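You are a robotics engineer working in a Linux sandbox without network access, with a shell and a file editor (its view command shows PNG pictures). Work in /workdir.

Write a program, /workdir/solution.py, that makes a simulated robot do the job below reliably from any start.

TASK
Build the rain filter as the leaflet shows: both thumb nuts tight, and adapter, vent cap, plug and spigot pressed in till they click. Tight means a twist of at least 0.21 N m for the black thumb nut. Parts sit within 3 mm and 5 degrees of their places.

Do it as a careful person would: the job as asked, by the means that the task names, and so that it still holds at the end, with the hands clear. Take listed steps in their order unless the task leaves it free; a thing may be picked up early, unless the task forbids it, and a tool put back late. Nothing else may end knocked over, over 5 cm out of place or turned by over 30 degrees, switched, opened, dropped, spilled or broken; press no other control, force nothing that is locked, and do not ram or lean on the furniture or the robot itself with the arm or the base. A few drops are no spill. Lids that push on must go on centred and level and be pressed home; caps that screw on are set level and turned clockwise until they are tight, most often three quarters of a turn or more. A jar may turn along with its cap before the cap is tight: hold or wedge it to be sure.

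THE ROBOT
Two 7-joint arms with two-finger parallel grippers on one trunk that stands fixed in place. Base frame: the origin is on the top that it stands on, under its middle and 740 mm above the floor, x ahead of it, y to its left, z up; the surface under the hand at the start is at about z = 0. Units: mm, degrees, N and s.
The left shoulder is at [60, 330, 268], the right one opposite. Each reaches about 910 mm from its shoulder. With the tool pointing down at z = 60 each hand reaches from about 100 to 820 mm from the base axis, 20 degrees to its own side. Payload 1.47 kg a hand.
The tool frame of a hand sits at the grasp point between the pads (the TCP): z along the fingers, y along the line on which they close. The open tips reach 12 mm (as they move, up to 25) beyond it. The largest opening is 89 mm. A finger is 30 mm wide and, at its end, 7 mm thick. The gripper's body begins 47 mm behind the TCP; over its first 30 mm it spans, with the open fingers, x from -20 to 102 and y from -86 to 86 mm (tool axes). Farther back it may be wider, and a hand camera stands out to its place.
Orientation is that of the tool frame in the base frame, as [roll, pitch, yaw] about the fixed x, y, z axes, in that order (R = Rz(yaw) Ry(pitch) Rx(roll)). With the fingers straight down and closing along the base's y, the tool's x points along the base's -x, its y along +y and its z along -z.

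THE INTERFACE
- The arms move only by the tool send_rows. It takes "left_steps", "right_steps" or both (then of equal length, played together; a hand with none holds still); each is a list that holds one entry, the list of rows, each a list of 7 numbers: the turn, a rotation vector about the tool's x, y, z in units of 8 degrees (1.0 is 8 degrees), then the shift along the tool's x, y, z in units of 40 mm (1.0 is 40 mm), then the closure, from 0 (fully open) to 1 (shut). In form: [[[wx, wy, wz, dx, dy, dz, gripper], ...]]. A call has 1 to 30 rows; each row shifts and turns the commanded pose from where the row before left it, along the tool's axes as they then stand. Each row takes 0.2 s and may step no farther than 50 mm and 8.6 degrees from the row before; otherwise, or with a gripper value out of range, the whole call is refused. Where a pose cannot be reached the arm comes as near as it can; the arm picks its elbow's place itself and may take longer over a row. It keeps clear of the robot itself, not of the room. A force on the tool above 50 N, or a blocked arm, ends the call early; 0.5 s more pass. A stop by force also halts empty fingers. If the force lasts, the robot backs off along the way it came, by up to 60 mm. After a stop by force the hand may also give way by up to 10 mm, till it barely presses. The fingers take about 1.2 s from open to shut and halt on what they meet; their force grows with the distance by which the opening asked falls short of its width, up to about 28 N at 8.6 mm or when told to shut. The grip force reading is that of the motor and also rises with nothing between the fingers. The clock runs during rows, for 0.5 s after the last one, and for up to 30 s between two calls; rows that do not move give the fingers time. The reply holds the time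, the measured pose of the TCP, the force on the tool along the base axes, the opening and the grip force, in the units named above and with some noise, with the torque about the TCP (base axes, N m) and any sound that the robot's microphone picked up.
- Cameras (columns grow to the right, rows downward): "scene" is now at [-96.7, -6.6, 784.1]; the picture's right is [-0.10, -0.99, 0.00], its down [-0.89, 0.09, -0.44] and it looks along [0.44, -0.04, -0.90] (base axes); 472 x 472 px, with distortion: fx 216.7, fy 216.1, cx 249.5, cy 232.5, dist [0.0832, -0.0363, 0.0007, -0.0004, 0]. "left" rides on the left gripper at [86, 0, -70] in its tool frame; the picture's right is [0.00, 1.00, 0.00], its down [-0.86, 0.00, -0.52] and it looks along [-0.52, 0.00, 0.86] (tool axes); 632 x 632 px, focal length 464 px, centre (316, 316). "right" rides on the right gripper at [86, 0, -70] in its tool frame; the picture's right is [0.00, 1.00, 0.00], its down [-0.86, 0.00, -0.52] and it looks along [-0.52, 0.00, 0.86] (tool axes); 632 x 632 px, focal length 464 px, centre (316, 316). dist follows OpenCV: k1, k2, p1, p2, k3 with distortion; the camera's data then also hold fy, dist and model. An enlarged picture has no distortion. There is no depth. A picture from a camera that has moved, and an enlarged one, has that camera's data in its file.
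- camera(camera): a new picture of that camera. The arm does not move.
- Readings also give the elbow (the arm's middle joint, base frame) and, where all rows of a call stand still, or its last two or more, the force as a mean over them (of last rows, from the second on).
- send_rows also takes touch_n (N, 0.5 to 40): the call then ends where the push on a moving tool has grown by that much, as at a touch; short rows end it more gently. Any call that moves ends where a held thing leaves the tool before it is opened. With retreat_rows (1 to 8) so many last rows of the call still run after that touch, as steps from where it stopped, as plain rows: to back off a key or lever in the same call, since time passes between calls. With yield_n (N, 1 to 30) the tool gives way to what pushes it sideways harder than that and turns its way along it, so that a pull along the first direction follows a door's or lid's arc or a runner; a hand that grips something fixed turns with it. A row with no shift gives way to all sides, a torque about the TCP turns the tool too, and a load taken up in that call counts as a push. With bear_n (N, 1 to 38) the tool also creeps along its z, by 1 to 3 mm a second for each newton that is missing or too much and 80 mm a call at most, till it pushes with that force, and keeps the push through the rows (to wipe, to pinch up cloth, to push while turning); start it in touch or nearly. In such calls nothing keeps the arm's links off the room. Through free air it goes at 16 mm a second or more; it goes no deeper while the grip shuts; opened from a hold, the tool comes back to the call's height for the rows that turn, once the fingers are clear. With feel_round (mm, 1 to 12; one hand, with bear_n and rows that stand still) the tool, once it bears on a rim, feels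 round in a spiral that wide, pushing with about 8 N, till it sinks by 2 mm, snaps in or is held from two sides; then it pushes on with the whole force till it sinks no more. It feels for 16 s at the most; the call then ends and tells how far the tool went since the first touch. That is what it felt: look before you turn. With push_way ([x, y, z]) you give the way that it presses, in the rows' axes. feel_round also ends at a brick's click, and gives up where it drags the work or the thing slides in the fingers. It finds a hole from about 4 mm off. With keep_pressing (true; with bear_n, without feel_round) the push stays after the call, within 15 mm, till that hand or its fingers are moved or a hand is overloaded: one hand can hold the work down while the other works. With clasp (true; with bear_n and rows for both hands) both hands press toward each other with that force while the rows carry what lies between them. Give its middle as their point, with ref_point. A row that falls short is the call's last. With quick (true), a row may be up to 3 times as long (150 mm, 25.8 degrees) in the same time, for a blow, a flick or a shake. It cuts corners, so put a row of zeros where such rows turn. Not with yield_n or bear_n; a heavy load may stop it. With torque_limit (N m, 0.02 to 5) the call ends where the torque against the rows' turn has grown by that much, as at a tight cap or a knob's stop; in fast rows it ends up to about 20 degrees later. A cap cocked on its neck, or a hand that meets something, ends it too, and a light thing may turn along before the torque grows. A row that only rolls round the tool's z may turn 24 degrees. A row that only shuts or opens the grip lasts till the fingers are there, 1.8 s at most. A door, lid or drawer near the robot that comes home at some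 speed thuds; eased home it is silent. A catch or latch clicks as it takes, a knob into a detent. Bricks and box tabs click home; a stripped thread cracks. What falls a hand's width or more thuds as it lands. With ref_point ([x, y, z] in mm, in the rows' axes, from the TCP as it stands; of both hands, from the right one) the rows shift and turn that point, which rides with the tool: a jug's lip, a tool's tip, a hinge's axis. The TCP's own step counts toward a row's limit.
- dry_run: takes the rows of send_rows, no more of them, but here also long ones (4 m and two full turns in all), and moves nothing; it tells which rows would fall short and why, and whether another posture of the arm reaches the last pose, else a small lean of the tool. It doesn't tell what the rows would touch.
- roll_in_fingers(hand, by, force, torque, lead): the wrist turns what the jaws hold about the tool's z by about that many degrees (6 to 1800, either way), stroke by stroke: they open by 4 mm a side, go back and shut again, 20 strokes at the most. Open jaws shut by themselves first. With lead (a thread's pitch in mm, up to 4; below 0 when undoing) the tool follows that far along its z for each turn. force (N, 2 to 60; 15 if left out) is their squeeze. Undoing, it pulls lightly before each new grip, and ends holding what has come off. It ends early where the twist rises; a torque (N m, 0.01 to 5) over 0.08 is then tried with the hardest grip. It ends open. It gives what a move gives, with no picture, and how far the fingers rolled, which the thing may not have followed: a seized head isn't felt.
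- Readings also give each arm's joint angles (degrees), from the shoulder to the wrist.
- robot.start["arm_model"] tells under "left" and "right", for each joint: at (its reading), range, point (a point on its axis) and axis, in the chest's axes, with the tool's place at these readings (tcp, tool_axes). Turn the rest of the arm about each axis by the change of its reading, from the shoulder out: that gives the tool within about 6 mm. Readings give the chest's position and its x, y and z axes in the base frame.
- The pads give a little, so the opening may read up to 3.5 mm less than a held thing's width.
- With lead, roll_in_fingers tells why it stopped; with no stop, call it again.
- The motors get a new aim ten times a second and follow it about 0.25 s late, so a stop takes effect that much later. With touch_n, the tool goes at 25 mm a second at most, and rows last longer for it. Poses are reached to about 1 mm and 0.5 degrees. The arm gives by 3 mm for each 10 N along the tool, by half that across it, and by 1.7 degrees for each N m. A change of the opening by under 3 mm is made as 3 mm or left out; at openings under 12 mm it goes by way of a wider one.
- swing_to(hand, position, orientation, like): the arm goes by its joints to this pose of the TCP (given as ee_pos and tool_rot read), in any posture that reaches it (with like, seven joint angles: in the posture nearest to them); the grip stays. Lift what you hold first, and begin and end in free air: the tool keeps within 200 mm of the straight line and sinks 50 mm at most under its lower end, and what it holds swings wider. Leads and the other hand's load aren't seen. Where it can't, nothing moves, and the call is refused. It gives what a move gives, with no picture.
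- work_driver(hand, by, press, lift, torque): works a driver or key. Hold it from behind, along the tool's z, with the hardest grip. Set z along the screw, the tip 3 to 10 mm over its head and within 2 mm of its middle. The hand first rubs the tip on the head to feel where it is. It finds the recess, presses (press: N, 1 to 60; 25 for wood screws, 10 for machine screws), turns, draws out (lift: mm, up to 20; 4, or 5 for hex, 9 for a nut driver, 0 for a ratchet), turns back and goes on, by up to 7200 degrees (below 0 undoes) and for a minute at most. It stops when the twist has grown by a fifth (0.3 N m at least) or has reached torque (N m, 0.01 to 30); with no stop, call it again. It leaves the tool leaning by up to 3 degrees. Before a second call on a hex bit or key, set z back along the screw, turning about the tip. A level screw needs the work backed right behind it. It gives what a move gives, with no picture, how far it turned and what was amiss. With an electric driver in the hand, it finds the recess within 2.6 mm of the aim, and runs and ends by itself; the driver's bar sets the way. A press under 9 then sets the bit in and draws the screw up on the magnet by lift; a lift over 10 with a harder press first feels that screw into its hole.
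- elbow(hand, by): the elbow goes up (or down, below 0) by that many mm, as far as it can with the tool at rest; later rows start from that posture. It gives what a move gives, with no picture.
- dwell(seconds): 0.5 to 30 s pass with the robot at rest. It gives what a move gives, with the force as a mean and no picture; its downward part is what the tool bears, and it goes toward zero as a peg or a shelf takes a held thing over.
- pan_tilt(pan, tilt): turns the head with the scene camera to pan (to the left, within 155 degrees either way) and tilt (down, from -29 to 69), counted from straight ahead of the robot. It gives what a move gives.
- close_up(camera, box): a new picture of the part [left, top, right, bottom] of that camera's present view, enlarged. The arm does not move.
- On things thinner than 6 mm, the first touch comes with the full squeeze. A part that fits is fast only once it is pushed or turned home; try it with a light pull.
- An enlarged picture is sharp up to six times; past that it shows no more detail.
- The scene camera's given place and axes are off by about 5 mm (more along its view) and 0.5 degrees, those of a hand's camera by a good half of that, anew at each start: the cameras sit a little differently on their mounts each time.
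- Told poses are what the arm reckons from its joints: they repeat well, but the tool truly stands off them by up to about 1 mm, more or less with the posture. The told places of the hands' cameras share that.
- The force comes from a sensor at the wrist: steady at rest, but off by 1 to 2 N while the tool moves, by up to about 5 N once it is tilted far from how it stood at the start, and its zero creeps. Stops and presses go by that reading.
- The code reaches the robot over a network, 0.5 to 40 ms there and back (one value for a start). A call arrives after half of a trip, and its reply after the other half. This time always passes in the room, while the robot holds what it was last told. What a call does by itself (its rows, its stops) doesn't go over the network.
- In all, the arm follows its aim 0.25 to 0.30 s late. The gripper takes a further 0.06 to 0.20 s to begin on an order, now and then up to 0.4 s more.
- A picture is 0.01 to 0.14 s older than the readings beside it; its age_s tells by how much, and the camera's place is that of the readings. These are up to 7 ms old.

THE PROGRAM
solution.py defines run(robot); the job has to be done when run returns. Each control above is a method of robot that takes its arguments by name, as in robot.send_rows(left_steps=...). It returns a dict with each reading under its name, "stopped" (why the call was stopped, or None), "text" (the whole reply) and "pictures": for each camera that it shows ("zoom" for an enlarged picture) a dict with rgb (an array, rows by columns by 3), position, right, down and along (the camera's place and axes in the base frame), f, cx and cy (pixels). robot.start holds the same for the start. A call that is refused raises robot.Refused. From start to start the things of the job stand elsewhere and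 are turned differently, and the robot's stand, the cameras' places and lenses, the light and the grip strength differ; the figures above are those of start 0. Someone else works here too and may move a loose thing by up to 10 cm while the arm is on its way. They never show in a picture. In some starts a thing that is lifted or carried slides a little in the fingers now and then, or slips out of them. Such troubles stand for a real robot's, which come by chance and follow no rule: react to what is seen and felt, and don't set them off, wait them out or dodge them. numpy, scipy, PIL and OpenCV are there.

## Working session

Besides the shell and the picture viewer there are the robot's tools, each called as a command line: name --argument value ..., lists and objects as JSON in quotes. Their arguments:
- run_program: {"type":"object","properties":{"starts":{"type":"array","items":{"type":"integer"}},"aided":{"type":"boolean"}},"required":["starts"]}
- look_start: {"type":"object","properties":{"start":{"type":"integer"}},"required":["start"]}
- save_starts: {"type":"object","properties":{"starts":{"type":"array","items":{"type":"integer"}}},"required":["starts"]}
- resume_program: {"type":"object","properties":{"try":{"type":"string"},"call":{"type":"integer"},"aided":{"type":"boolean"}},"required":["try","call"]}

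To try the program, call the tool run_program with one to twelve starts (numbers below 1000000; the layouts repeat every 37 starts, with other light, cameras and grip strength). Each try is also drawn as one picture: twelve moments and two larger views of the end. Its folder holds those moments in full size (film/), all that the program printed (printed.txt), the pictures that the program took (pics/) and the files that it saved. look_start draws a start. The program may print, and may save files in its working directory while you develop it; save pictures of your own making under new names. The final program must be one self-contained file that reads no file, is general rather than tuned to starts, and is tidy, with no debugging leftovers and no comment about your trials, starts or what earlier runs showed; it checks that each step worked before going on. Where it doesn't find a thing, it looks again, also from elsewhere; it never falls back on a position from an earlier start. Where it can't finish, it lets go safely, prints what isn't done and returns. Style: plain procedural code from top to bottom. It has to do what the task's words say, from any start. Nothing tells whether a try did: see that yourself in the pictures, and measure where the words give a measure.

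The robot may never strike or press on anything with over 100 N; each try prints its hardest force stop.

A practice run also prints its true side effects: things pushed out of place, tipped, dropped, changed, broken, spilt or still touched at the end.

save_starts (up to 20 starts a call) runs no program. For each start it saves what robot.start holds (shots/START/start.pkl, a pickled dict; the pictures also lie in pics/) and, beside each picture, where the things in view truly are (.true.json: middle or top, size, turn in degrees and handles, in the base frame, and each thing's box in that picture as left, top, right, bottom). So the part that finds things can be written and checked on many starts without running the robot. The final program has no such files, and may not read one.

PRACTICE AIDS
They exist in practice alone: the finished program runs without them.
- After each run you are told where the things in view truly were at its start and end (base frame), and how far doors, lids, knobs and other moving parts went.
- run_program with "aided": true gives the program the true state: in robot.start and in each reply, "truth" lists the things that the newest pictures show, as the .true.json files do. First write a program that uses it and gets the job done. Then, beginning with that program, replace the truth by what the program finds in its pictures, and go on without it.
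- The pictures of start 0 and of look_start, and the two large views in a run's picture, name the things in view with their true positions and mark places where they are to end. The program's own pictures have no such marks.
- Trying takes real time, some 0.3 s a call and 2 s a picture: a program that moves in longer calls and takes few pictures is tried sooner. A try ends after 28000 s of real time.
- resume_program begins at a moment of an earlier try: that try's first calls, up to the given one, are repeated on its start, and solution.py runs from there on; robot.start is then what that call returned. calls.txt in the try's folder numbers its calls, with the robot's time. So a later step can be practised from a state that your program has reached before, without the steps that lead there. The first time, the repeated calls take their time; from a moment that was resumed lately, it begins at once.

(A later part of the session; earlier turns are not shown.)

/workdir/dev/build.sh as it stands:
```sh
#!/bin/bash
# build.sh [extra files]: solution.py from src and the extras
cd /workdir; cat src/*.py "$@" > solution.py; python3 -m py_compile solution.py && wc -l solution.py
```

resume_program --try "054_start255" --call 553

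```text
start 255: the program ran to its end; ended at 1816 s after 447 calls; force stops 0; side effects: none; picture: runs/056_start255/film.png
truly, at the start (base frame, mm): weir plate middle [365.0, -100.0, 44.0], turned -90.0 degrees; coarse screen middle [365.0, -142.0, 44.0], turned -90.0 degrees; fine screen middle [365.0, -58.0, 44.0], turned -90.0 degrees; leaf basket middle [195.0, -108.0, 36.0], turned -38.0 degrees; float ball middle [411.0, -743.0, 18.0], turned 81.0 degrees; filter lid middle [390.0, -360.0, 64.0], turned -90.0 degrees; black thumb nut middle [338.0, -511.0, 8.0], turned 104.0 degrees; black thumb nut middle [480.0, -662.0, 8.0], turned -89.0 degrees; downspout adapter middle [518.0, -73.0, 22.0], turned -43.0 degrees; vent cap middle [89.0, -618.0, 10.0], turned -28.0 degrees; drain plug middle [270.0, -639.0, 21.0], turned 114.0 degrees; hose spigot middle [233.0, -664.0, 25.0], turned -90.0 degrees; brass thumb nut middle [250.0, -985.0, 113.0], turned -90.0 degrees; cracked roller middle [245.0, -850.0, 20.0], turned -90.0 degrees; folded crew t-shirt middle [359.0, 188.0, 29.0], turned -89.0 degrees; steel roller middle [250.0, -985.0, 78.0], turned 90.0 degrees
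truly, at the end (base frame, mm): weir plate middle [261.0, -340.0, 56.0], turned -90.0 degrees; coarse screen middle [261.0, -370.0, 56.0], turned -90.0 degrees; fine screen middle [261.0, -400.0, 56.0], turned -90.0 degrees; leaf basket middle [261.0, -288.0, 56.0], turned 157.0 degrees; filter lid middle [260.0, -360.0, 109.0], turned -90.0 degrees; black thumb nut middle [260.0, -222.0, 108.0], turned 151.0 degrees; downspout adapter middle [261.0, -288.0, 124.0], turned -90.0 degrees; drain plug middle [194.0, -288.0, 42.0], turned -90.0 degrees; hose spigot middle [233.0, -664.0, 25.0], turned -90.0 degrees
plug: no hand reaches it
plug: no grip suits its place
plug: no grip suits its place
plug: no grip suits its place
plug: no grip suits its place
```

```bash
cd /workdir; cut -c1-170 runs/056_start255/debug.txt | grep -v -E "search|  drag plug" | head -130
```

```text
[553 874s] == MOUNT plug
[560 880s]   calibrated right True [ 86.3   3.2 -69.9]
[573 901s]   find plug n=4 0.64 23.9s at [ 195.5 -350.3   12.9]
[573 901s]   no plan 3.6s
[573 901s]   !! plan_drag: no hand reaches it
[573 901s]   !! drag: no hand reaches it
[573 901s] >> plug: no hand reaches it
[586 948s]   find plug n=4 0.68 16.9s at [ 195.4 -351.3   12.9]
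[586 948s]   no plan 3.9s
[586 948s]   drag way [-34.6 -20.    0. ] tilt 66.61429661711126
[592 978s]   feel short 10.9 F [ 0.6 -0.3 -0.4] 
[609 1005s]   find plug n=4 0.66 8.0s at [ 197.6 -351.5   12.9]
[609 1005s]   no plan 3.9s
[609 1005s]   drag way [-34.6 -20.    0. ] tilt 70.89896098040725
[615 1026s]   feel short 10.8 F [ 0.4 -1.3  1.2] 
[631 1051s]   find plug n=4 0.66 7.5s at [ 190.9 -354.6   12.9]
[631 1051s]   no plan 3.7s
[631 1051s]   drag way [-34.6 -20.    0. ] tilt 65.391155825029
[637 1071s]   feel short 10.7 F [ 0.4 -1.2  0.8] 
[654 1097s]   find plug n=4 0.64 8.2s at [ 185.  -356.2   12.9]
[654 1097s]   no plan 3.9s
[654 1097s]   drag way [-20.  -34.6   0. ] tilt 67.3978292156929
[660 1118s]   feel short 10.6 F [ 0.5 -0.8  0.5] 
[662 1123s] >> plug: no grip suits its place
[676 1143s]   find plug n=4 0.64 8.7s at [ 178.9 -358.1   12.9]
[676 1143s]   no plan 3.8s
[676 1143s]   drag way [-20.  -34.6   0. ] tilt 65.18620733934502
[682 1166s]   feel short 10.7 F [ 0.8 -1.   1.5] 
[701 1195s]   find plug n=4 0.70 8.8s at [ 171.  -359.6   12.8]
[701 1195s]   no plan 3.7s
[701 1195s]   drag way [ -0. -40.   0.] tilt 59.60238333355615
[707 1218s]   feel short 10.4 F [ 0.6 -0.5 -0.3] 
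[724 1246s]   find plug n=4 0.67 7.9s at [ 177.3 -362.8   12.8]
[724 1246s]   no plan 3.2s
[724 1246s]   drag way [-20.  -34.6   0. ] tilt 61.60998588608255
[730 1266s]   feel short 10.6 F [ 0.3 -1.1  0.9] 
[749 1295s]   find plug n=4 0.62 8.6s at [ 173.1 -369.4   12.8]
[749 1295s]   no plan 3.5s
[749 1295s]   drag way [-20.  -34.6   0. ] tilt 55.790041897754485
[755 1316s]   feel short 10.6 F [ 0.7 -1.   0.5] 
[757 1320s] >> plug: no grip suits its place
[774 1346s]   find plug n=4 0.70 8.8s at [ 172.7 -371.1   12.8]
[774 1346s]   no plan 3.8s
[774 1346s]   drag way [-20.  -34.6   0. ] tilt 57.18323990397069
[780 1368s]   feel short 10.2 F [ 0.8 -0.1  0.4] 
[799 1397s]   find plug n=4 0.69 8.8s at [ 168.9 -373.9   12.8]
[799 1397s]   no plan 4.0s
[799 1397s]   drag way [-20.  -34.6   0. ] tilt 50.69701350552943
[804 1420s]   feel short 10.1 F [ 0.4 -0.4  0.4] 
[823 1449s]   find plug n=4 0.70 8.8s at [ 165.  -378.9   12.9]
[823 1449s]   no plan 3.8s
[823 1449s]   drag way [ -0. -40.   0.] tilt 41.736902827757596
[830 1472s]   feel short 10.1 F [ 0.7 -0.2  0.6] 
[848 1498s]   find plug n=4 0.73 9.4s at [ 161.2 -382.9   12.8]
[848 1498s]   no plan 4.4s
[848 1498s]   drag way [ -0. -40.   0.] tilt 41.504491488862634
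[853 1521s]   feel short 10.3 F [ 1.1 -0.4  0.3] 
[855 1525s] >> plug: no grip suits its place
[871 1553s]   find plug n=4 0.73 10.7s at [ 165.2 -382.3   12.8]
[871 1553s]   no plan 4.7s
[871 1553s]   drag way [-20.  -34.6   0. ] tilt 37.3210096208063
[877 1579s]   feel short 10.2 F [0.5 0.1 0.6] 
[895 1605s]   find plug n=4 0.72 9.6s at [ 154.1 -394.1   12.8]
[895 1605s]   no plan 4.5s
[895 1605s]   drag way [ -0. -40.   0.] tilt 40.68278487116065
[901 1629s]   feel short 10.0 F [ 0.9 -0.1  0.7] 
[918 1654s]   find plug n=4 0.71 9.7s at [ 146.7 -404.1   12.9]
[918 1654s]   no plan 5.1s
[918 1654s]   drag way [ -0. -40.   0.] tilt 34.779287145367675
[923 1678s]   feel short 10.1 F [ 0.9 -0.3  0.5] 
[940 1704s]   find plug n=4 0.70 9.6s at [ 143.5 -407.5   12.8]
[940 1704s]   no plan 5.7s
[940 1704s]   drag way [ -0. -40.   0.] tilt 31.569131238405678
[945 1727s]   feel short 10.7 F [ 0.3 -0.2  1. ] 
[947 1731s] >> plug: no grip suits its place
[962 1754s]   find plug n=4 0.72 9.2s at [ 143.3 -415.9   12.9]
[962 1754s]   plan plug right lean 90 span 26 open 48 cost 11.7 staged False 1.3s
[967 1770s]   find plug n=1 0.82 0.1s at [ 143.3 -415.6   11.7]
[972 1774s]   find plug n=2 0.79 0.2s at [ 143.6 -416.3   12.8]
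[977 1781s]   feel short 2.7 F [ 1.3 -0.5  0.8] 
[980 1784s]   took w=24.9 at [ 143.  -416.    82.8]
[987 1795s]   hold 0.53/0.54 at [ 175.8 -287.4   41.9]
[987 1795s]   housing 0.66 [ 260. -360.   -0.] 0.00
[988 1795s]   hold 0.54/0.54 at [ 175.9 -287.5   41.9]
[988 1795s]   housing 0.67 [ 260.  -359.8   -0. ] 0.01
[990 1800s]   feel short 3.4 F [-1.3 -0.8  0.8] 
[992 1802s]   PUSH clicked True F [-16.9   1.9   0.1] 
[1000 1816s] END
```

```bash
cd /workdir; dev/build.sh; awk 'length>120' solution.py; grep -n "DRAGS\|plan_reach\|hand_options" solution.py; cp solution.py dev/keep/solution_057.py; rm -rf dev/keep/src_ctx15b; cp -r src dev/keep/src_ctx15b; md5sum solution.py
```

```text
2012 solution.py
798:def hand_options(job, poses, grip, obstacles, slacks, way_out):
863:        options = hand_options(job, pose @ SYMMETRY[name], grip, known, (22.0, 13.0, 7.0), 40 * UP)
883:    options = hand_options(job, goal.pose @ SYMMETRY[name], grip, obstacles, (12.0, 6.0), -goal.way * goal.lead / 2)
903:def plan_reach(job, name, grips, slacks, way_out):
907:        options = hand_options(job, job.places[name] @ SYMMETRY[name], grip, obstacles, slacks, way_out)
935:        options = hand_options(job, poses, SimpleNamespace(span=0, pose=frame()), obstacles, (0.0,), way)
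1842:    ready = hover_over(job, name, *plan_reach(job, name, PRESSES[name], (0.0,), -3 * way))
1878:    option, grip = plan_reach(job, name, grips, (NUT_FREE - NUT_WIDTH,), 10 * UP)
9ce721dc908e06e7f0eb57b3b986a522  solution.py
```

run_program --starts '[252,257,258,259,260,261,262,263,264,265,266,267]'

```text
start 252: the program ran to its end; ended at 1109 s after 701 calls; force stops 0; side effects: none; picture: runs/057_start252/film.png
truly, at the start (base frame, mm): weir plate middle [365.0, 200.0, 44.0], turned -90.0 degrees; coarse screen middle [365.0, 158.0, 44.0], turned -90.0 degrees; fine screen middle [365.0, 242.0, 44.0], turned -90.0 degrees; leaf basket middle [229.0, 135.0, 36.0], turned -117.0 degrees; float ball middle [141.0, -210.0, 18.0], turned -149.0 degrees; filter lid middle [390.0, -60.0, 64.0], turned -90.0 degrees; black thumb nut middle [441.0, -216.0, 8.0], turned -96.0 degrees; black thumb nut middle [347.0, -197.0, 8.0], turned -132.0 degrees; downspout adapter middle [93.0, 114.0, 22.0], turned -138.0 degrees; vent cap middle [565.0, -232.0, 10.0], turned 16.0 degrees; drain plug middle [256.0, -314.0, 21.0], turned -84.0 degrees; hose spigot middle [233.0, -364.0, 25.0], turned -90.0 degrees; filter leaflet middle [570.0, 45.0, 133.0], turned -93.0 degrees
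truly, at the end (base frame, mm): leaf basket middle [260.0, 13.0, 56.0], turned -133.0 degrees; filter lid middle [259.0, -61.0, 109.0], turned -90.0 degrees; black thumb nut middle [260.0, 78.0, 108.0], turned -114.0 degrees; black thumb nut middle [260.0, -198.0, 108.0], turned -170.0 degrees; downspout adapter middle [259.0, 11.0, 124.0], turned 90.0 degrees; vent cap middle [259.0, -143.0, 110.0], turned 91.0 degrees; drain plug middle [194.0, 12.0, 42.0], turned 90.0 degrees; hose spigot middle [185.0, -142.0, 60.0], turned -90.0 degrees
ball: it has slid in the fingers
coarse screen: it has slid in the fingers
plug: the hand was stopped: stopped in row 5 (right hand): the held thing left the tool; the commanded pose is now the measured one
spigot: it does not show in the fingers as it should
spigot: it lies otherwise than it seemed to
the rain filter is built

start 257: the program ran to its end; ended at 991 s after 638 calls; force stops 0; side effects: none; picture: runs/057_start257/film.png
truly, at the start (base frame, mm): weir plate middle [365.0, 100.0, 44.0], turned -90.0 degrees; coarse screen middle [365.0, 58.0, 44.0], turned -90.0 degrees; fine screen middle [365.0, 142.0, 44.0], turned -90.0 degrees; leaf basket middle [221.0, 111.0, 36.0], turned 50.0 degrees; float ball middle [299.0, -317.0, 18.0], turned -56.0 degrees; filter lid middle [390.0, -160.0, 64.0], turned -90.0 degrees; black thumb nut middle [443.0, -274.0, 8.0], turned -115.0 degrees; black thumb nut middle [417.0, -329.0, 8.0], turned -102.0 degrees; downspout adapter middle [497.0, 60.0, 22.0], turned 73.0 degrees; vent cap middle [436.0, -448.0, 10.0], turned 142.0 degrees; drain plug middle [305.0, -417.0, 21.0], turned -85.0 degrees; hose spigot middle [233.0, -464.0,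 25.0], turned -90.0 degrees; filter leaflet middle [602.0, -216.0, 133.0], turned -86.0 degrees
truly, at the end (base frame, mm): leaf basket middle [260.0, -88.0, 56.0], turned 38.0 degrees; filter lid middle [260.0, -161.0, 109.0], turned -90.0 degrees; black thumb nut middle [260.0, -22.0, 108.0], turned -16.0 degrees; black thumb nut middle [260.0, -298.0, 108.0], turned -127.0 degrees; downspout adapter middle [260.0, -89.0, 124.0], turned -90.0 degrees; vent cap middle [260.0, -243.0, 110.0], turned 155.0 degrees; drain plug middle [194.0, -88.0, 42.0], turned -90.0 degrees; hose spigot middle [185.0, -242.0, 60.0], turned -90.0 degrees
first nut: it is not where it was
adapter: it has slid in the fingers
the rain filter is built

start 258: the program ran to its end; ended at 1110 s after 691 calls; force stops 0; side effects: none; picture: runs/057_start258/film.png
truly, at the start (base frame, mm): weir plate middle [365.0, 150.0, 44.0], turned -90.0 degrees; coarse screen middle [365.0, 108.0, 44.0], turned -90.0 degrees; fine screen middle [365.0, 192.0, 44.0], turned -90.0 degrees; leaf basket middle [238.0, 146.0, 36.0], turned -104.0 degrees; float ball middle [255.0, -293.0, 19.0], turned -85.0 degrees; filter lid middle [390.0, -110.0, 64.0], turned -90.0 degrees; black thumb nut middle [450.0, -294.0, 8.0], turned -29.0 degrees; black thumb nut middle [160.0, -56.0, 8.0], turned -124.0 degrees; downspout adapter middle [139.0, 106.0, 22.0], turned -50.0 degrees; vent cap middle [335.0, -255.0, 10.0], turned 20.0 degrees; drain plug middle [291.0, -369.0, 21.0], turned -104.0 degrees; hose spigot middle [233.0, -414.0, 25.0], turned -90.0 degrees; filter leaflet middle [632.0, -110.0, 133.0], turned -92.0 degrees
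truly, at the end (base frame, mm): leaf basket middle [260.0, -38.0, 56.0], turned -119.0 degrees; filter lid middle [260.0, -111.0, 109.0], turned -90.0 degrees; black thumb nut middle [260.0, -248.0, 108.0], turned -36.0 degrees; black thumb nut middle [260.0, 28.0, 108.0], turned -50.0 degrees; downspout adapter middle [260.0, -39.0, 124.0], turned -89.0 degrees; vent cap middle [261.0, -193.0, 110.0], turned 2.0 degrees; drain plug middle [194.0, -38.0, 42.0], turned -90.0 degrees; hose spigot middle [185.0, -192.0, 60.0], turned 90.0 degrees
ball: it has slid in the fingers
spigot: the right arm was stopped: stopped (right hand): the held thing left the tool; the commanded pose is now the measured one
the rain filter is built

start 259: the program ran to its end; ended at 930 s after 615 calls; force stops 0; side effects: none; picture: runs/057_start259/film.png
truly, at the start (base frame, mm): weir plate middle [365.0, 200.0, 44.0], turned -90.0 degrees; coarse screen middle [365.0, 158.0, 44.0], turned -90.0 degrees; fine screen middle [365.0, 242.0, 44.0], turned -90.0 degrees; leaf basket middle [116.0, -92.0, 36.0], turned 15.0 degrees; float ball middle [392.0, -269.0, 26.0], turned -138.0 degrees; filter lid middle [390.0, -60.0, 64.0], turned -90.0 degrees; black thumb nut middle [510.0, -348.0, 8.0], turned 134.0 degrees; black thumb nut middle [190.0, -85.0, 8.0], turned -107.0 degrees; downspout adapter middle [127.0, 223.0, 22.0], turned -59.0 degrees; vent cap middle [45.0, -172.0, 10.0], turned -71.0 degrees; drain plug middle [241.0, -292.0, 25.0], turned -90.0 degrees; hose spigot middle [307.0, -318.0, 21.0], turned -68.0 degrees; filter leaflet middle [607.0, -22.0, 133.0], turned -81.0 degrees
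truly, at the end (base frame, mm): leaf basket middle [260.0, 12.0, 56.0], turned 44.0 degrees; filter lid middle [260.0, -61.0, 109.0], turned -90.0 degrees; black thumb nut middle [260.0, -198.0, 108.0], turned 163.0 degrees; black thumb nut middle [260.0, 78.0, 108.0], turned 12.0 degrees; downspout adapter middle [260.0, 11.0, 124.0], turned 90.0 degrees; vent cap middle [260.0, -143.0, 110.0], turned 4.0 degrees; drain plug middle [194.0, 12.0, 42.0], turned -90.0 degrees; hose spigot middle [185.0, -142.0, 60.0], turned -90.0 degrees
second nut: it lies otherwise than it seemed to
the rain filter is built

start 260: the program ran to its end; ended at 1152 s after 729 calls; force stops 0; side effects: none; picture: runs/057_start260/film.png
truly, at the start (base frame, mm): weir plate middle [365.0, 200.0, 44.0], turned -90.0 degrees; coarse screen middle [365.0, 158.0, 44.0], turned -90.0 degrees; fine screen middle [365.0, 242.0, 44.0], turned -90.0 degrees; leaf basket middle [480.0, 165.0, 36.0], turned -95.0 degrees; float ball middle [155.0, -102.0, 18.0], turned -101.0 degrees; filter lid middle [390.0, -60.0, 64.0], turned -90.0 degrees; black thumb nut middle [399.0, -388.0, 16.0], turned 156.0 degrees; black thumb nut middle [287.0, -457.0, 8.0], turned -120.0 degrees; downspout adapter middle [78.0, 146.0, 22.0], turned -172.0 degrees; vent cap middle [476.0, -191.0, 10.0], turned -128.0 degrees; drain plug middle [254.0, -335.0, 21.0], turned 102.0 degrees; hose spigot middle [233.0, -364.0, 25.0], turned -90.0 degrees; filter leaflet middle [632.0, -60.0, 133.0], turned -90.0 degrees
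truly, at the end (base frame, mm): leaf basket middle [260.0, 13.0, 56.0], turned -80.0 degrees; float ball middle [260.0, -143.0, 38.0], turned -162.0 degrees; filter lid middle [260.0, -61.0, 109.0], turned -90.0 degrees; black thumb nut middle [260.0, 78.0, 108.0], turned -147.0 degrees; black thumb nut middle [260.0, -198.0, 108.0], turned -84.0 degrees; downspout adapter middle [260.0, 11.0, 124.0], turned -90.0 degrees; vent cap middle [260.0, -143.0, 110.0], turned -143.0 degrees; drain plug middle [194.0, 12.0, 42.0], turned -90.0 degrees; hose spigot middle [185.0, -142.0, 60.0], turned -90.0 degrees
adapter: it lies otherwise than it seemed to
the rain filter is built

start 261: the program ran to its end; ended at 947 s after 626 calls; force stops 0; side effects: none; picture: runs/057_start261/film.png
truly, at the start (base frame, mm): weir plate middle [365.0, 100.0, 44.0], turned -90.0 degrees; coarse screen middle [365.0, 58.0, 44.0], turned -90.0 degrees; fine screen middle [365.0, 142.0, 44.0], turned -90.0 degrees; leaf basket middle [173.0, -32.0, 36.0], turned 4.0 degrees; float ball middle [453.0, -347.0, 18.0], turned -110.0 degrees; filter lid middle [390.0, -160.0, 64.0], turned -90.0 degrees; black thumb nut middle [133.0, -112.0, 8.0], turned 147.0 degrees; black thumb nut middle [469.0, -270.0, 8.0], turned 16.0 degrees; downspout adapter middle [121.0, 140.0, 22.0], turned -57.0 degrees; vent cap middle [347.0, -408.0, 18.0], turned 179.0 degrees; drain plug middle [291.0, -403.0, 21.0], turned -88.0 degrees; hose spigot middle [233.0, -464.0, 25.0], turned -90.0 degrees; cracked roller middle [245.0, -650.0, 20.0], turned -90.0 degrees; filter leaflet middle [631.0, -75.0, 133.0], turned -95.0 degrees
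truly, at the end (base frame, mm): leaf basket middle [260.0, -88.0, 56.0], turned -57.0 degrees; filter lid middle [259.0, -161.0, 109.0], turned -90.0 degrees; black thumb nut middle [260.0, -298.0, 108.0], turned 93.0 degrees; black thumb nut middle [260.0, -22.0, 108.0], turned 88.0 degrees; downspout adapter middle [259.0, -89.0, 124.0], turned -90.0 degrees; vent cap middle [259.0, -243.0, 110.0], turned 165.0 degrees; drain plug middle [194.0, -88.0, 42.0], turned -90.0 degrees; hose spigot middle [185.0, -242.0, 60.0], turned -90.0 degrees
spigot: it does not go in
the rain filter is built

start 262: the program ran to its end; ended at 1135 s after 685 calls; force stops 0; side effects: none; picture: runs/057_start262/film.png
truly, at the start (base frame, mm): weir plate middle [365.0, 200.0, 44.0], turned -90.0 degrees; coarse screen middle [365.0, 158.0, 44.0], turned -90.0 degrees; fine screen middle [365.0, 242.0, 44.0], turned -90.0 degrees; leaf basket middle [245.0, 186.0, 36.0], turned -49.0 degrees; float ball middle [404.0, -346.0, 26.0], turned 54.0 degrees; filter lid middle [390.0, -60.0, 64.0], turned -90.0 degrees; black thumb nut middle [485.0, -14.0, 8.0], turned -40.0 degrees; black thumb nut middle [31.0, -163.0, 8.0], turned -15.0 degrees; downspout adapter middle [13.0, 120.0, 22.0], turned 59.0 degrees; vent cap middle [207.0, -409.0, 14.0], turned -78.0 degrees; drain plug middle [311.0, -334.0, 21.0], turned -92.0 degrees; hose spigot middle [233.0, -364.0, 25.0], turned -90.0 degrees; filter leaflet middle [630.0, -22.0, 133.0], turned -92.0 degrees
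truly, at the end (base frame, mm): leaf basket middle [260.0, 13.0, 56.0], turned -71.0 degrees; filter lid middle [260.0, -61.0, 109.0], turned -90.0 degrees; black thumb nut middle [260.0, 78.0, 108.0], turned -73.0 degrees; black thumb nut middle [260.0, -198.0, 108.0], turned -9.0 degrees; downspout adapter middle [260.0, 11.0, 124.0], turned 89.0 degrees; vent cap middle [259.0, -143.0, 110.0], turned 41.0 degrees; drain plug middle [194.0, 12.0, 42.0], turned -90.0 degrees; hose spigot middle [185.0, -142.0, 60.0], turned -90.0 degrees
coarse screen: the hand was stopped: stopped in row 5 (right hand): the held thing left the tool; the commanded pose is now the measured one
spigot: it lies otherwise than it seemed to
the rain filter is built

start 263: the program ran to its end; ended at 937 s after 619 calls; force stops 0; side effects: none; picture: runs/057_start263/film.png
truly, at the start (base frame, mm): weir plate middle [365.0, 300.0, 44.0], turned -90.0 degrees; coarse screen middle [365.0, 258.0, 44.0], turned -90.0 degrees; fine screen middle [365.0, 342.0, 44.0], turned -90.0 degrees; leaf basket middle [259.0, 266.0, 36.0], turned -168.0 degrees; float ball middle [186.0, -332.0, 18.0], turned -27.0 degrees; filter lid middle [390.0, 40.0, 64.0], turned -90.0 degrees; black thumb nut middle [133.0, -148.0, 8.0], turned -55.0 degrees; black thumb nut middle [196.0, -128.0, 8.0], turned 40.0 degrees; downspout adapter middle [36.0, 151.0, 22.0], turned 55.0 degrees; vent cap middle [449.0, -109.0, 10.0], turned 25.0 degrees; drain plug middle [267.0, -215.0, 21.0], turned -113.0 degrees; hose spigot middle [342.0, -216.0, 21.0], turned -75.0 degrees; filter leaflet middle [611.0, -28.0, 133.0], turned -90.0 degrees
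truly, at the end (base frame, mm): leaf basket middle [260.0, 113.0, 56.0], turned 173.0 degrees; filter lid middle [260.0, 39.0, 109.0], turned -90.0 degrees; black thumb nut middle [260.0, -98.0, 108.0], turned -79.0 degrees; black thumb nut middle [260.0, 178.0, 108.0], turned 92.0 degrees; downspout adapter middle [260.0, 111.0, 124.0], turned -90.0 degrees; vent cap middle [260.0, -43.0, 110.0], turned 11.0 degrees; drain plug middle [194.0, 112.0, 42.0], turned -90.0 degrees; hose spigot middle [185.0, -42.0, 60.0], turned -90.0 degrees
lid: it has slid in the fingers
the rain filter is built

start 264: the program ran to its end; ended at 941 s after 630 calls; force stops 0; side effects: none; picture: runs/057_start264/film.png
truly, at the start (base frame, mm): weir plate middle [365.0, 200.0, 44.0], turned -90.0 degrees; coarse screen middle [365.0, 158.0, 44.0], turned -90.0 degrees; fine screen middle [365.0, 242.0, 44.0], turned -90.0 degrees; leaf basket middle [103.0, 151.0, 36.0], turned 51.0 degrees; float ball middle [177.0, -227.0, 18.0], turned 172.0 degrees; filter lid middle [390.0, -60.0, 64.0], turned -90.0 degrees; black thumb nut middle [149.0, -147.0, 8.0], turned -138.0 degrees; black thumb nut middle [345.0, -459.0, 8.0], turned -24.0 degrees; downspout adapter middle [256.0, 248.0, 22.0], turned -159.0 degrees; vent cap middle [452.0, -238.0, 10.0], turned -128.0 degrees; drain plug middle [271.0, -313.0, 21.0], turned -87.0 degrees; hose spigot middle [233.0, -364.0, 25.0], turned -90.0 degrees; filter leaflet middle [617.0, -153.0, 133.0], turned -92.0 degrees
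truly, at the end (base frame, mm): leaf basket middle [260.0, 13.0, 56.0], turned 50.0 degrees; filter lid middle [260.0, -61.0, 109.0], turned -90.0 degrees; black thumb nut middle [260.0, -198.0, 108.0], turned -101.0 degrees; black thumb nut middle [260.0, 78.0, 108.0], turned 50.0 degrees; downspout adapter middle [259.0, 11.0, 124.0], turned 90.0 degrees; vent cap middle [260.0, -143.0, 110.0], turned -132.0 degrees; drain plug middle [194.0, 12.0, 42.0], turned -90.0 degrees; hose spigot middle [185.0, -142.0, 60.0], turned -90.0 degrees
the rain filter is built

start 265: the program ran to its end; ended at 937 s after 621 calls; force stops 0; side effects: none; picture: runs/057_start265/film.png
truly, at the start (base frame, mm): weir plate middle [365.0, 100.0, 44.0], turned -90.0 degrees; coarse screen middle [365.0, 58.0, 44.0], turned -90.0 degrees; fine screen middle [365.0, 142.0, 44.0], turned -90.0 degrees; leaf basket middle [259.0, 71.0, 36.0], turned 92.0 degrees; float ball middle [438.0, -359.0, 18.0], turned 44.0 degrees; filter lid middle [390.0, -160.0, 64.0], turned -90.0 degrees; black thumb nut middle [121.0, -101.0, 8.0], turned 7.0 degrees; black thumb nut middle [151.0, -216.0, 8.0], turned 32.0 degrees; downspout adapter middle [137.0, 125.0, 22.0], turned -81.0 degrees; filter leaflet middle [619.0, -277.0, 133.0], turned -89.0 degrees
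truly, at the end (base frame, mm): leaf basket middle [260.0, -88.0, 56.0], turned 93.0 degrees; filter lid middle [260.0, -160.0, 109.0], turned -90.0 degrees; black thumb nut middle [260.0, -22.0, 108.0], turned 7.0 degrees; black thumb nut middle [260.0, -298.0, 108.0], turned -24.0 degrees; downspout adapter middle [260.0, -88.0, 124.0], turned -90.0 degrees; vent cap middle [260.0, -242.0, 110.0], turned 74.0 degrees; drain plug middle [194.0, -88.0, 42.0], turned -90.0 degrees; hose spigot middle [185.0, -242.0, 60.0], turned -90.0 degrees
plug: the fingers met something on the way to it
plug: the fingers met something on the way to it
plug: the fingers met something on the way to it
the rain filter is built

start 266: the program ran to its end; ended at 1209 s after 482 calls; force stops 0; side effects: none; picture: runs/057_start266/film.png
truly, at the start (base frame, mm): weir plate middle [365.0, 100.0, 44.0], turned -90.0 degrees; coarse screen middle [365.0, 58.0, 44.0], turned -90.0 degrees; fine screen middle [365.0, 142.0, 44.0], turned -90.0 degrees; leaf basket middle [144.0, 148.0, 36.0], turned 142.0 degrees; float ball middle [455.0, -367.0, 18.0], turned 169.0 degrees; filter lid middle [390.0, -160.0, 64.0], turned -90.0 degrees; black thumb nut middle [357.0, -311.0, 8.0], turned -13.0 degrees; black thumb nut middle [491.0, -488.0, 8.0], turned 61.0 degrees; downspout adapter middle [200.0, -15.0, 22.0], turned 123.0 degrees; vent cap middle [150.0, -187.0, 10.0], turned 156.0 degrees; drain plug middle [262.0, -440.0, 21.0], turned 81.0 degrees; filter leaflet middle [594.0, -84.0, 133.0], turned -81.0 degrees
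truly, at the end (base frame, mm): weir plate middle [365.0, 100.0, 44.0], turned -90.0 degrees; coarse screen middle [365.0, 58.0, 44.0], turned -90.0 degrees; fine screen middle [364.0, 142.0, 44.0], turned -90.0 degrees; leaf basket middle [689.0, 185.0, 27.0], turned -101.0 degrees; float ball middle [455.0, -367.0, 18.0], turned 169.0 degrees; filter lid middle [390.0, -160.0, 64.0], turned -90.0 degrees; black thumb nut middle [357.0, -311.0, 8.0], turned -13.0 degrees; black thumb nut middle [491.0, -488.0, 8.0], turned 61.0 degrees; downspout adapter middle [200.0, -15.0, 22.0], turned 123.0 degrees; vent cap middle [150.0, -187.0, 10.0], turned 156.0 degrees; drain plug middle [262.0, -440.0, 21.0], turned 81.0 degrees; hose spigot middle [233.0, -464.0, 25.0], turned -90.0 degrees
basket: the hand was stopped: stopped in row 5 (right hand): the held thing left the tool; the commanded pose is now the measured one
basket: the right arm was stopped: stopped (right hand): the held thing left the tool; the commanded pose is now the measured one
basket: it is nowhere to be seen
basket: it is nowhere to be seen
giving up: the basket could not be fitted
not done: basket, ball, weir plate, coarse screen, fine screen, lid, first nut, second nut, adapter, vent cap, plug, spigot

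start 267: the program ran to its end; ended at 938 s after 609 calls; force stops 0; side effects: none; picture: runs/057_start267/film.png
truly, at the start (base frame, mm): weir plate middle [365.0, 300.0, 44.0], turned -90.0 degrees; coarse screen middle [365.0, 258.0, 44.0], turned -90.0 degrees; fine screen middle [365.0, 342.0, 44.0], turned -90.0 degrees; leaf basket middle [133.0, 209.0, 36.0], turned 100.0 degrees; float ball middle [451.0, -276.0, 18.0], turned -93.0 degrees; filter lid middle [390.0, 40.0, 64.0], turned -90.0 degrees; black thumb nut middle [480.0, -113.0, 8.0], turned 62.0 degrees; black thumb nut middle [492.0, 25.0, 8.0], turned 40.0 degrees; downspout adapter middle [396.0, 200.0, 22.0], turned 175.0 degrees; vent cap middle [280.0, -380.0, 10.0], turned 112.0 degrees; drain plug middle [329.0, -210.0, 21.0], turned -64.0 degrees; hose spigot middle [348.0, -266.0, 21.0], turned -95.0 degrees; filter leaflet middle [643.0, 77.0, 133.0], turned -89.0 degrees
truly, at the end (base frame, mm): leaf basket middle [260.0, 112.0, 56.0], turned 85.0 degrees; filter lid middle [260.0, 40.0, 109.0], turned -90.0 degrees; black thumb nut middle [260.0, 178.0, 108.0], turned 36.0 degrees; black thumb nut middle [260.0, -98.0, 108.0], turned -28.0 degrees; downspout adapter middle [260.0, 112.0, 124.0], turned -90.0 degrees; vent cap middle [260.0, -42.0, 110.0], turned 131.0 degrees; drain plug middle [194.0, 112.0, 42.0], turned -90.0 degrees; hose spigot middle [185.0, -42.0, 60.0], turned -90.0 degrees
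the rain filter is built
```

```bash
cd /workdir && md5sum solution.py dev/keep/solution_057.py && wc solution.py && OMP_NUM_THREADS=1 timeout 400 python3 dev/inside.py /tmp/in.png 057_start252:-60 057_start257:-160 057_start258:-110 057_start259:-60 057_start260:-60 057_start261:-160 057_start262:-60 057_start263:40 057_start264:-60 057_start265:-160 057_start267:40
```

```text
9ce721dc908e06e7f0eb57b3b986a522  solution.py
9ce721dc908e06e7f0eb57b3b986a522  dev/keep/solution_057.py
  2012  13201 101674 solution.py
057_start252 runs/057_start252/pics/260_left.json 6
057_start257 runs/057_start257/pics/253_left.json 6
057_start258 runs/057_start258/pics/255_left.json 6
057_start259 runs/057_start259/pics/255_left.json 6
057_start260 none
057_start261 runs/057_start261/pics/265_left.json 6
057_start262 runs/057_start262/pics/353_right.json 6
057_start263 runs/057_start263/pics/256_left.json 6
057_start264 runs/057_start264/pics/254_left.json 6
057_start265 runs/057_start265/pics/252_left.json 6
057_start267 runs/057_start267/pics/263_left.json 6
```

View /workdir/runs/057_start266/film.png

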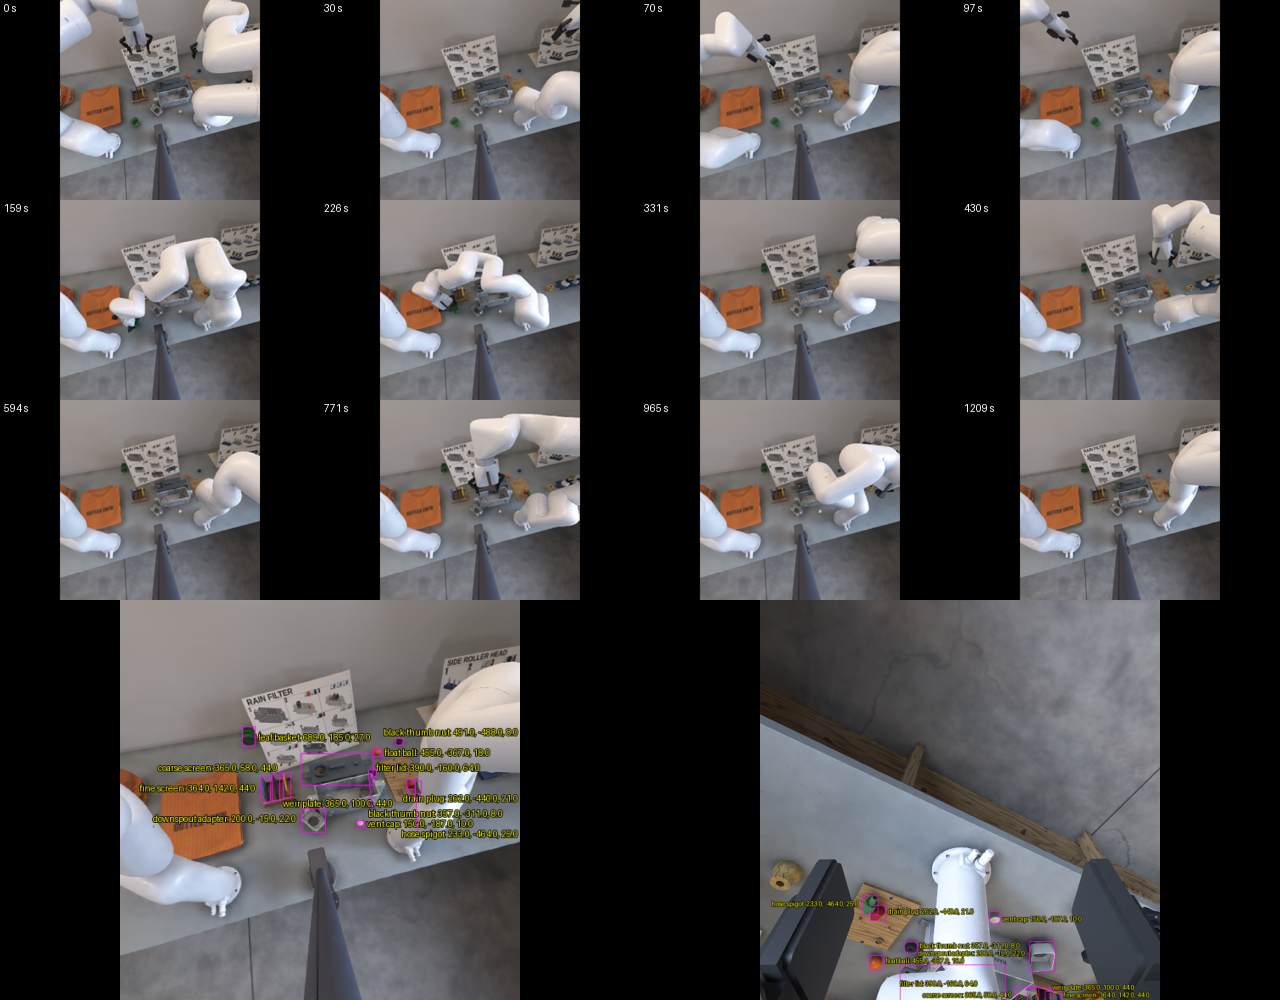

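View /tmp/in.png

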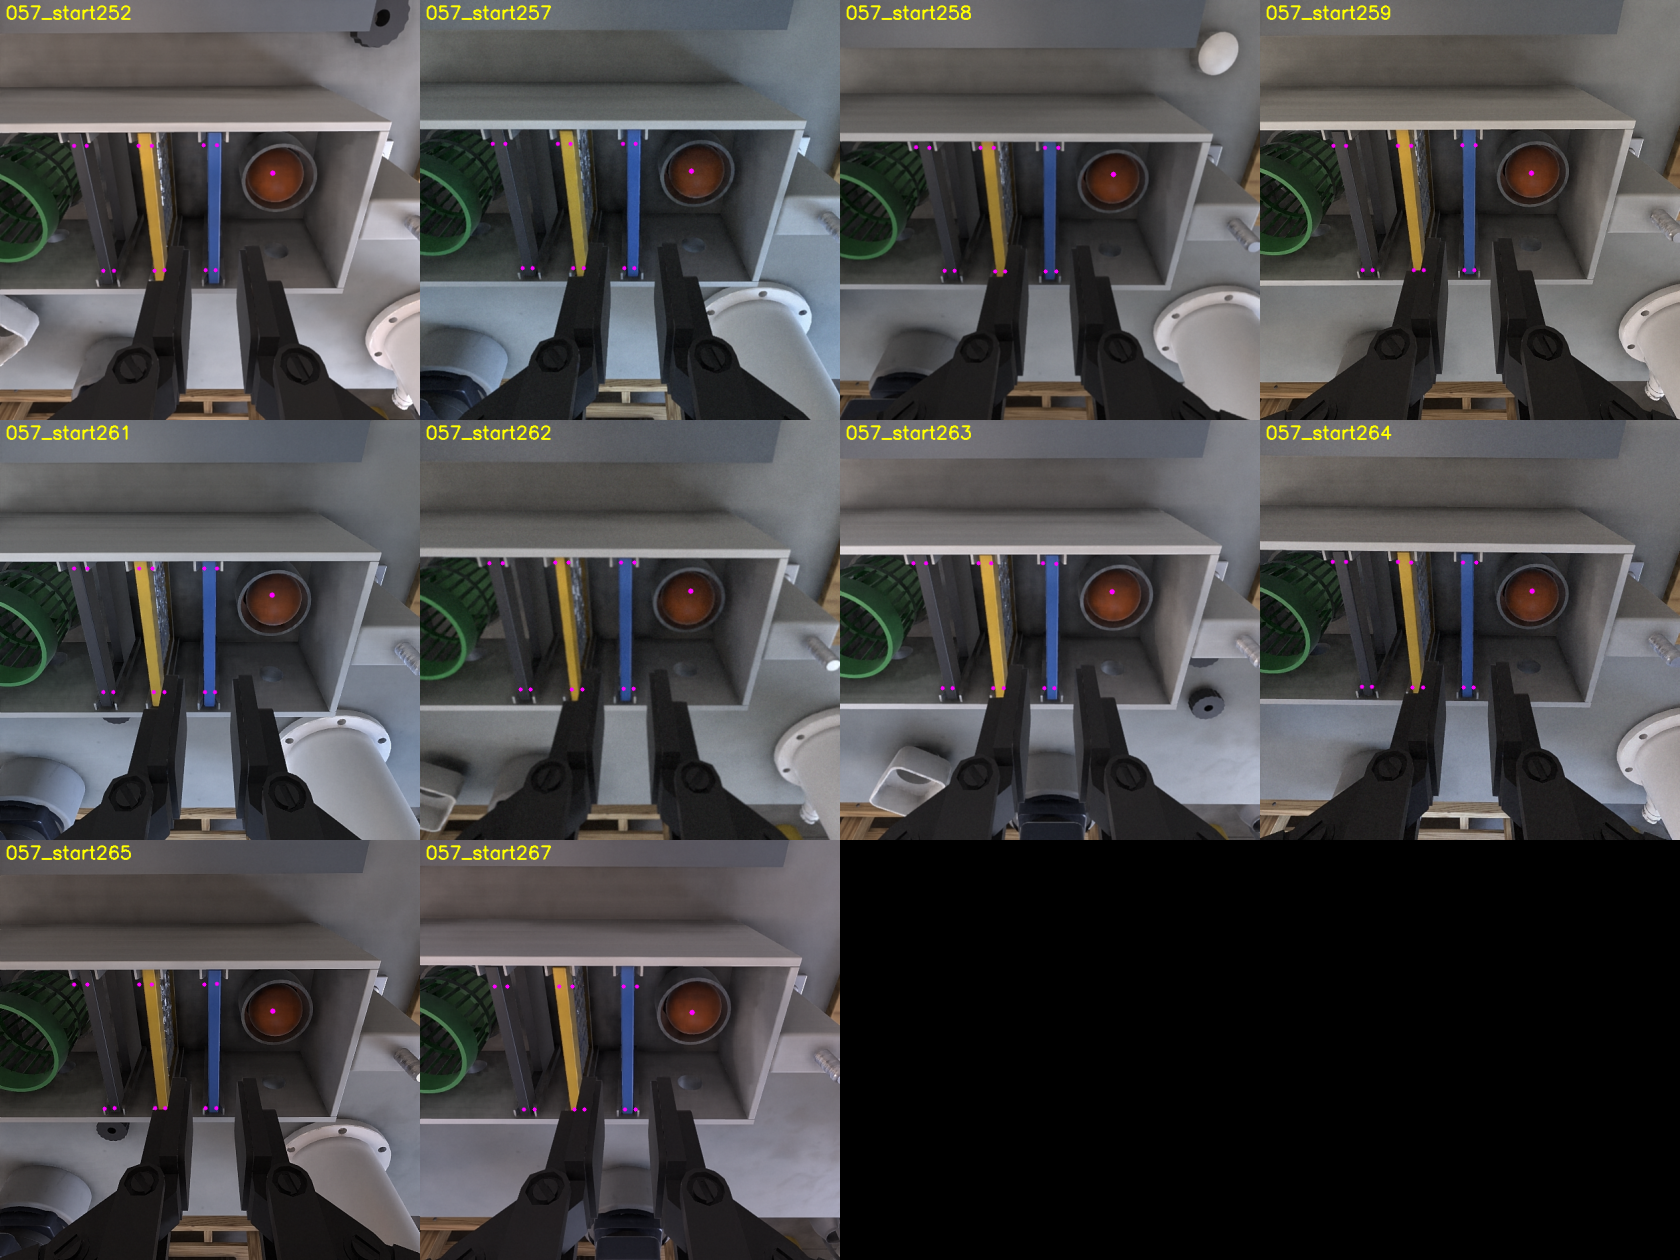

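```bash
cd /workdir && cat runs/057_start266/printed.txt | tail -40; echo ------; cat runs/057_start260/printed.txt | tail -40; echo; cat dev/pics.py; cat dev/inside.py; ls runs/057_start260/pics | tail -80 | tr '\n' ' '
```

```text
basket: the hand was stopped: stopped in row 5 (right hand): the held thing left the tool; the commanded pose is now the measured one
basket: the right arm was stopped: stopped (right hand): the held thing left the tool; the commanded pose is now the measured one
basket: it is nowhere to be seen
basket: it is nowhere to be seen
giving up: the basket could not be fitted
not done: basket, ball, weir plate, coarse screen, fine screen, lid, first nut, second nut, adapter, vent cap, plug, spigot
------
adapter: it lies otherwise than it seemed to
the rain filter is built

import sys, glob, json
for f in sorted(glob.glob(f'/workdir/runs/{sys.argv[1]}/pics/*.json'), key=lambda f: int(f.split('/')[-1].split('_')[0])):
    n = int(f.split('/')[-1].split('_')[0])
    if int(sys.argv[2]) <= n <= int(sys.argv[3]):
        j = json.load(open(f)); print(f.split('/')[-1][:-5], [round(v) for v in j['position']], [round(v, 2) for v in j['along']])
"""inside.py OUT RUN...: for each try, the last picture that shows the open housing with ball and plates, with the seats drawn in."""
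import sys, glob, json, os
import numpy as np, cv2
Y0 = {}
def cam(j):
    return np.array(j['position']), np.array([j['right'], j['down'], j['along']]), j['f'], np.array([j['cx'], j['cy']])
def proj(c, p):
    l = (np.atleast_2d(p) - c[0]) @ c[1].T
    return l[:, :2] / l[:, 2:] * c[2] + c[3] - 0.5, l[:, 2]
tiles = []
for arg in sys.argv[2:]:
    run, y0 = arg.split(':'); y0 = float(y0)
    best = None
    for f in sorted(glob.glob(f'runs/{run}/pics/*.json')):
        j = json.load(open(f))
        if 'scene' in f or 'position' not in j: continue
        c = cam(j); img = cv2.imread(f[:-5] + '.png') if os.path.exists(f[:-5] + '.png') else cv2.imread(f[:-5] + '.jpg')
        def col(p):
            px, z = proj(c, p); x, y = px[0]
            if z[0] < 10 or not (4 < x < 627 and 4 < y < 627): return None
            return np.median(img[int(y) - 3:int(y) + 4, int(x) - 3:int(x) + 4].reshape(-1, 3), 0)[::-1] + 8.
        blue = [col([260 + dx, y0 - 40, 92]) for dx in (-25, 0, 25)]
        yellow = [col([260 + dx, y0 - 10, 92]) for dx in (-25, 0, 25)]
        if any(b is not None and b[2] > 1.6 * b[0] for b in blue) and any(b is not None and b[1] > 1.6 * b[2] for b in yellow) and c[0][2] < 330:
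            sc = sum(b is not None and b[2] > 1.5 * b[0] for b in blue) + sum(b is not None and b[1] > 1.5 * b[2] for b in yellow)
            if not best or sc >= best[0] - 1: best = (sc, f, c, img)
    if not best:
        print(run, 'none'); continue
    sc, f, c, img = best; print(run, f, sc)
    for y in (20, -10, -40):
        for p in proj(c, [[260 + a, y0 + y + b, 92] for a in (-38, 38) for b in (-3, 3)])[0]:
            cv2.circle(img, tuple(int(v) for v in p), 3, (255, 0, 255), -1)
    cv2.circle(img, tuple(int(v) for v in proj(c, [260, y0 - 82, 38])[0][0]), 4, (255, 0, 255), -1)
    cv2.putText(img, run, (8, 28), 0, 0.9, (0, 255, 255), 2)
    tiles.append(cv2.resize(img, (420, 420), interpolation=cv2.INTER_AREA))
n = min(4, len(tiles))
while len(tiles) % n: tiles.append(tiles[0] * 0)
cv2.imwrite(sys.argv[1], np.vstack([np.hstack(tiles[i:i + n]) for i in range(0, len(tiles), n)]))
394_right.json 394_right.png 401_right.json 401_right.png 405_right.json 405_right.png 408_right.json 408_right.png 418_right.json 418_right.png 429_left.json 429_left.png 483_left.json 483_left.png 488_left.json 488_left.png 502_right.json 502_right.png 504_right.json 504_right.png 507_right.json 507_right.png 511_right.json 511_right.png 513_right.json 513_right.png 534_right.json 534_right.png 540_right.json 540_right.png 572_left.json 572_left.png 576_left.json 576_left.png 583_left.json 583_left.png 586_left.json 586_left.png 589_left.json 589_left.png 614_right.json 614_right.png 618_right.json 618_right.png 625_right.json 625_right.png 635_right.json 635_right.png 637_right.json 637_right.png 658_left.json 658_left.png 660_left.json 660_left.png 667_left.json 667_left.png 671_left.json 671_left.png 673_left.json 673_left.png 693_right.json 693_right.png 695_right.json 695_right.png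 700_right.json 700_right.png 706_right.json 706_right.png 707_right.json 707_right.png 735_left.json 735_left.png 740_left.json 740_left.png 747_left.json 747_left.png 751_left.json 751_left.png 754_left.json 754_left.png 
```

```bash
cd /workdir && python3 dev/pics.py 057_start260 180 330; ls runs/057_start260
```

```text
189_left [347, -41, 229] [-0.52, 0.0, -0.85]
193_left [450, 158, 217] [-0.52, 0.0, -0.86]
195_left [451, 158, 183] [-0.51, -0.0, -0.86]
202_left [449, 158, 157] [-0.51, -0.0, -0.86]
209_left [345, -70, 268] [-0.53, 0.0, -0.85]
214_left [346, -70, 251] [-0.52, -0.0, -0.86]
225_left [346, -70, 230] [-0.52, -0.0, -0.86]
228_left [450, 242, 217] [-0.52, -0.0, -0.85]
230_left [450, 243, 183] [-0.51, -0.0, -0.86]
237_left [450, 243, 157] [-0.51, -0.01, -0.86]
242_left [346, -100, 268] [-0.52, 0.0, -0.85]
244_left [346, -100, 251] [-0.52, 0.0, -0.85]
253_left [346, -100, 229] [-0.52, -0.0, -0.85]
259_left [388, -147, 213] [-0.0, 0.52, -0.86]
264_left [389, -146, 178] [0.0, 0.52, -0.86]
270_left [390, -145, 152] [-0.0, 0.52, -0.86]
273_left [260, -146, 243] [-0.0, 0.52, -0.86]
276_left [260, -147, 224] [0.0, 0.52, -0.85]
285_left [260, -147, 257] [-0.01, 0.53, -0.85]
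297_right [482, -410, 166] [-0.5, 0.13, -0.86]
300_right [482, -410, 131] [-0.5, 0.13, -0.85]
307_right [482, -410, 106] [-0.5, 0.13, -0.86]
314_right [303, 153, 240] [-0.26, -0.45, -0.85]
316_right [303, 151, 219] [-0.26, -0.45, -0.86]
325_right [303, 152, 265] [-0.26, -0.45, -0.85]
calls.txt
film
film.png
pics
printed.txt
solution.py
```

```bash
cd /workdir && grep -n -i -E "start [0-9]|run [0-9]|trial|debug|truth|open\(|pickle|imwrite|savez|np\.save|np\.load|TODO" solution.py | head -20; sed -n 1,40p solution.py; python3 -m pyflakes solution.py 2>&1 | head
```

```text
"""Builds the rain filter of the leaflet.

The hand cameras find the housing and the parts by fitting the edges of their shapes to pictures. Each part is then
taken in a grip that also suits its seat, carried there on a free way, set in by touch and pressed or screwed home.
Every step is checked by sight, force or sound, and done again if it did not work."""
from itertools import product
from types import SimpleNamespace

import cv2
import numpy as np
from numpy.linalg import inv as inverse
from scipy import ndimage
from scipy.sparse.csgraph import dijkstra
from scipy.spatial.transform import Rotation

UP = np.array([0.0, 0.0, 1.0])


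# ---------------------------------------------------------------- poses (4 x 4, mm and degrees)

def frame(place=(0, 0, 0), axes=None):
    pose = np.eye(4)
    pose[:3, 3] = place
    if axes is not None:
        pose[:3, :3] = axes
    return pose


def shift(x=0.0, y=0.0, z=0.0):
    return frame((x, y, z))


def turn(x=0.0, y=0.0, z=0.0):
    """The pose that turns by this rotation vector."""
    return frame(axes=cv2.Rodrigues(np.radians([float(x), float(y), float(z)]))[0])


def carry(pose, points):
    return np.asarray(points, float) @ pose[:3, :3].T + pose[:3, 3]

python3.13: No module named pyflakes
```

```bash
cd /workdir && python3 -c "
import cv2, numpy as np
ims=[cv2.imread(f'runs/057_start260/pics/{n}_left.png') for n in ('253','273','285')]
cv2.imwrite('/tmp/in260.png', np.hstack(ims))
" && cmp solution.py runs/057_start260/solution.py && echo same
```

```text
same
```

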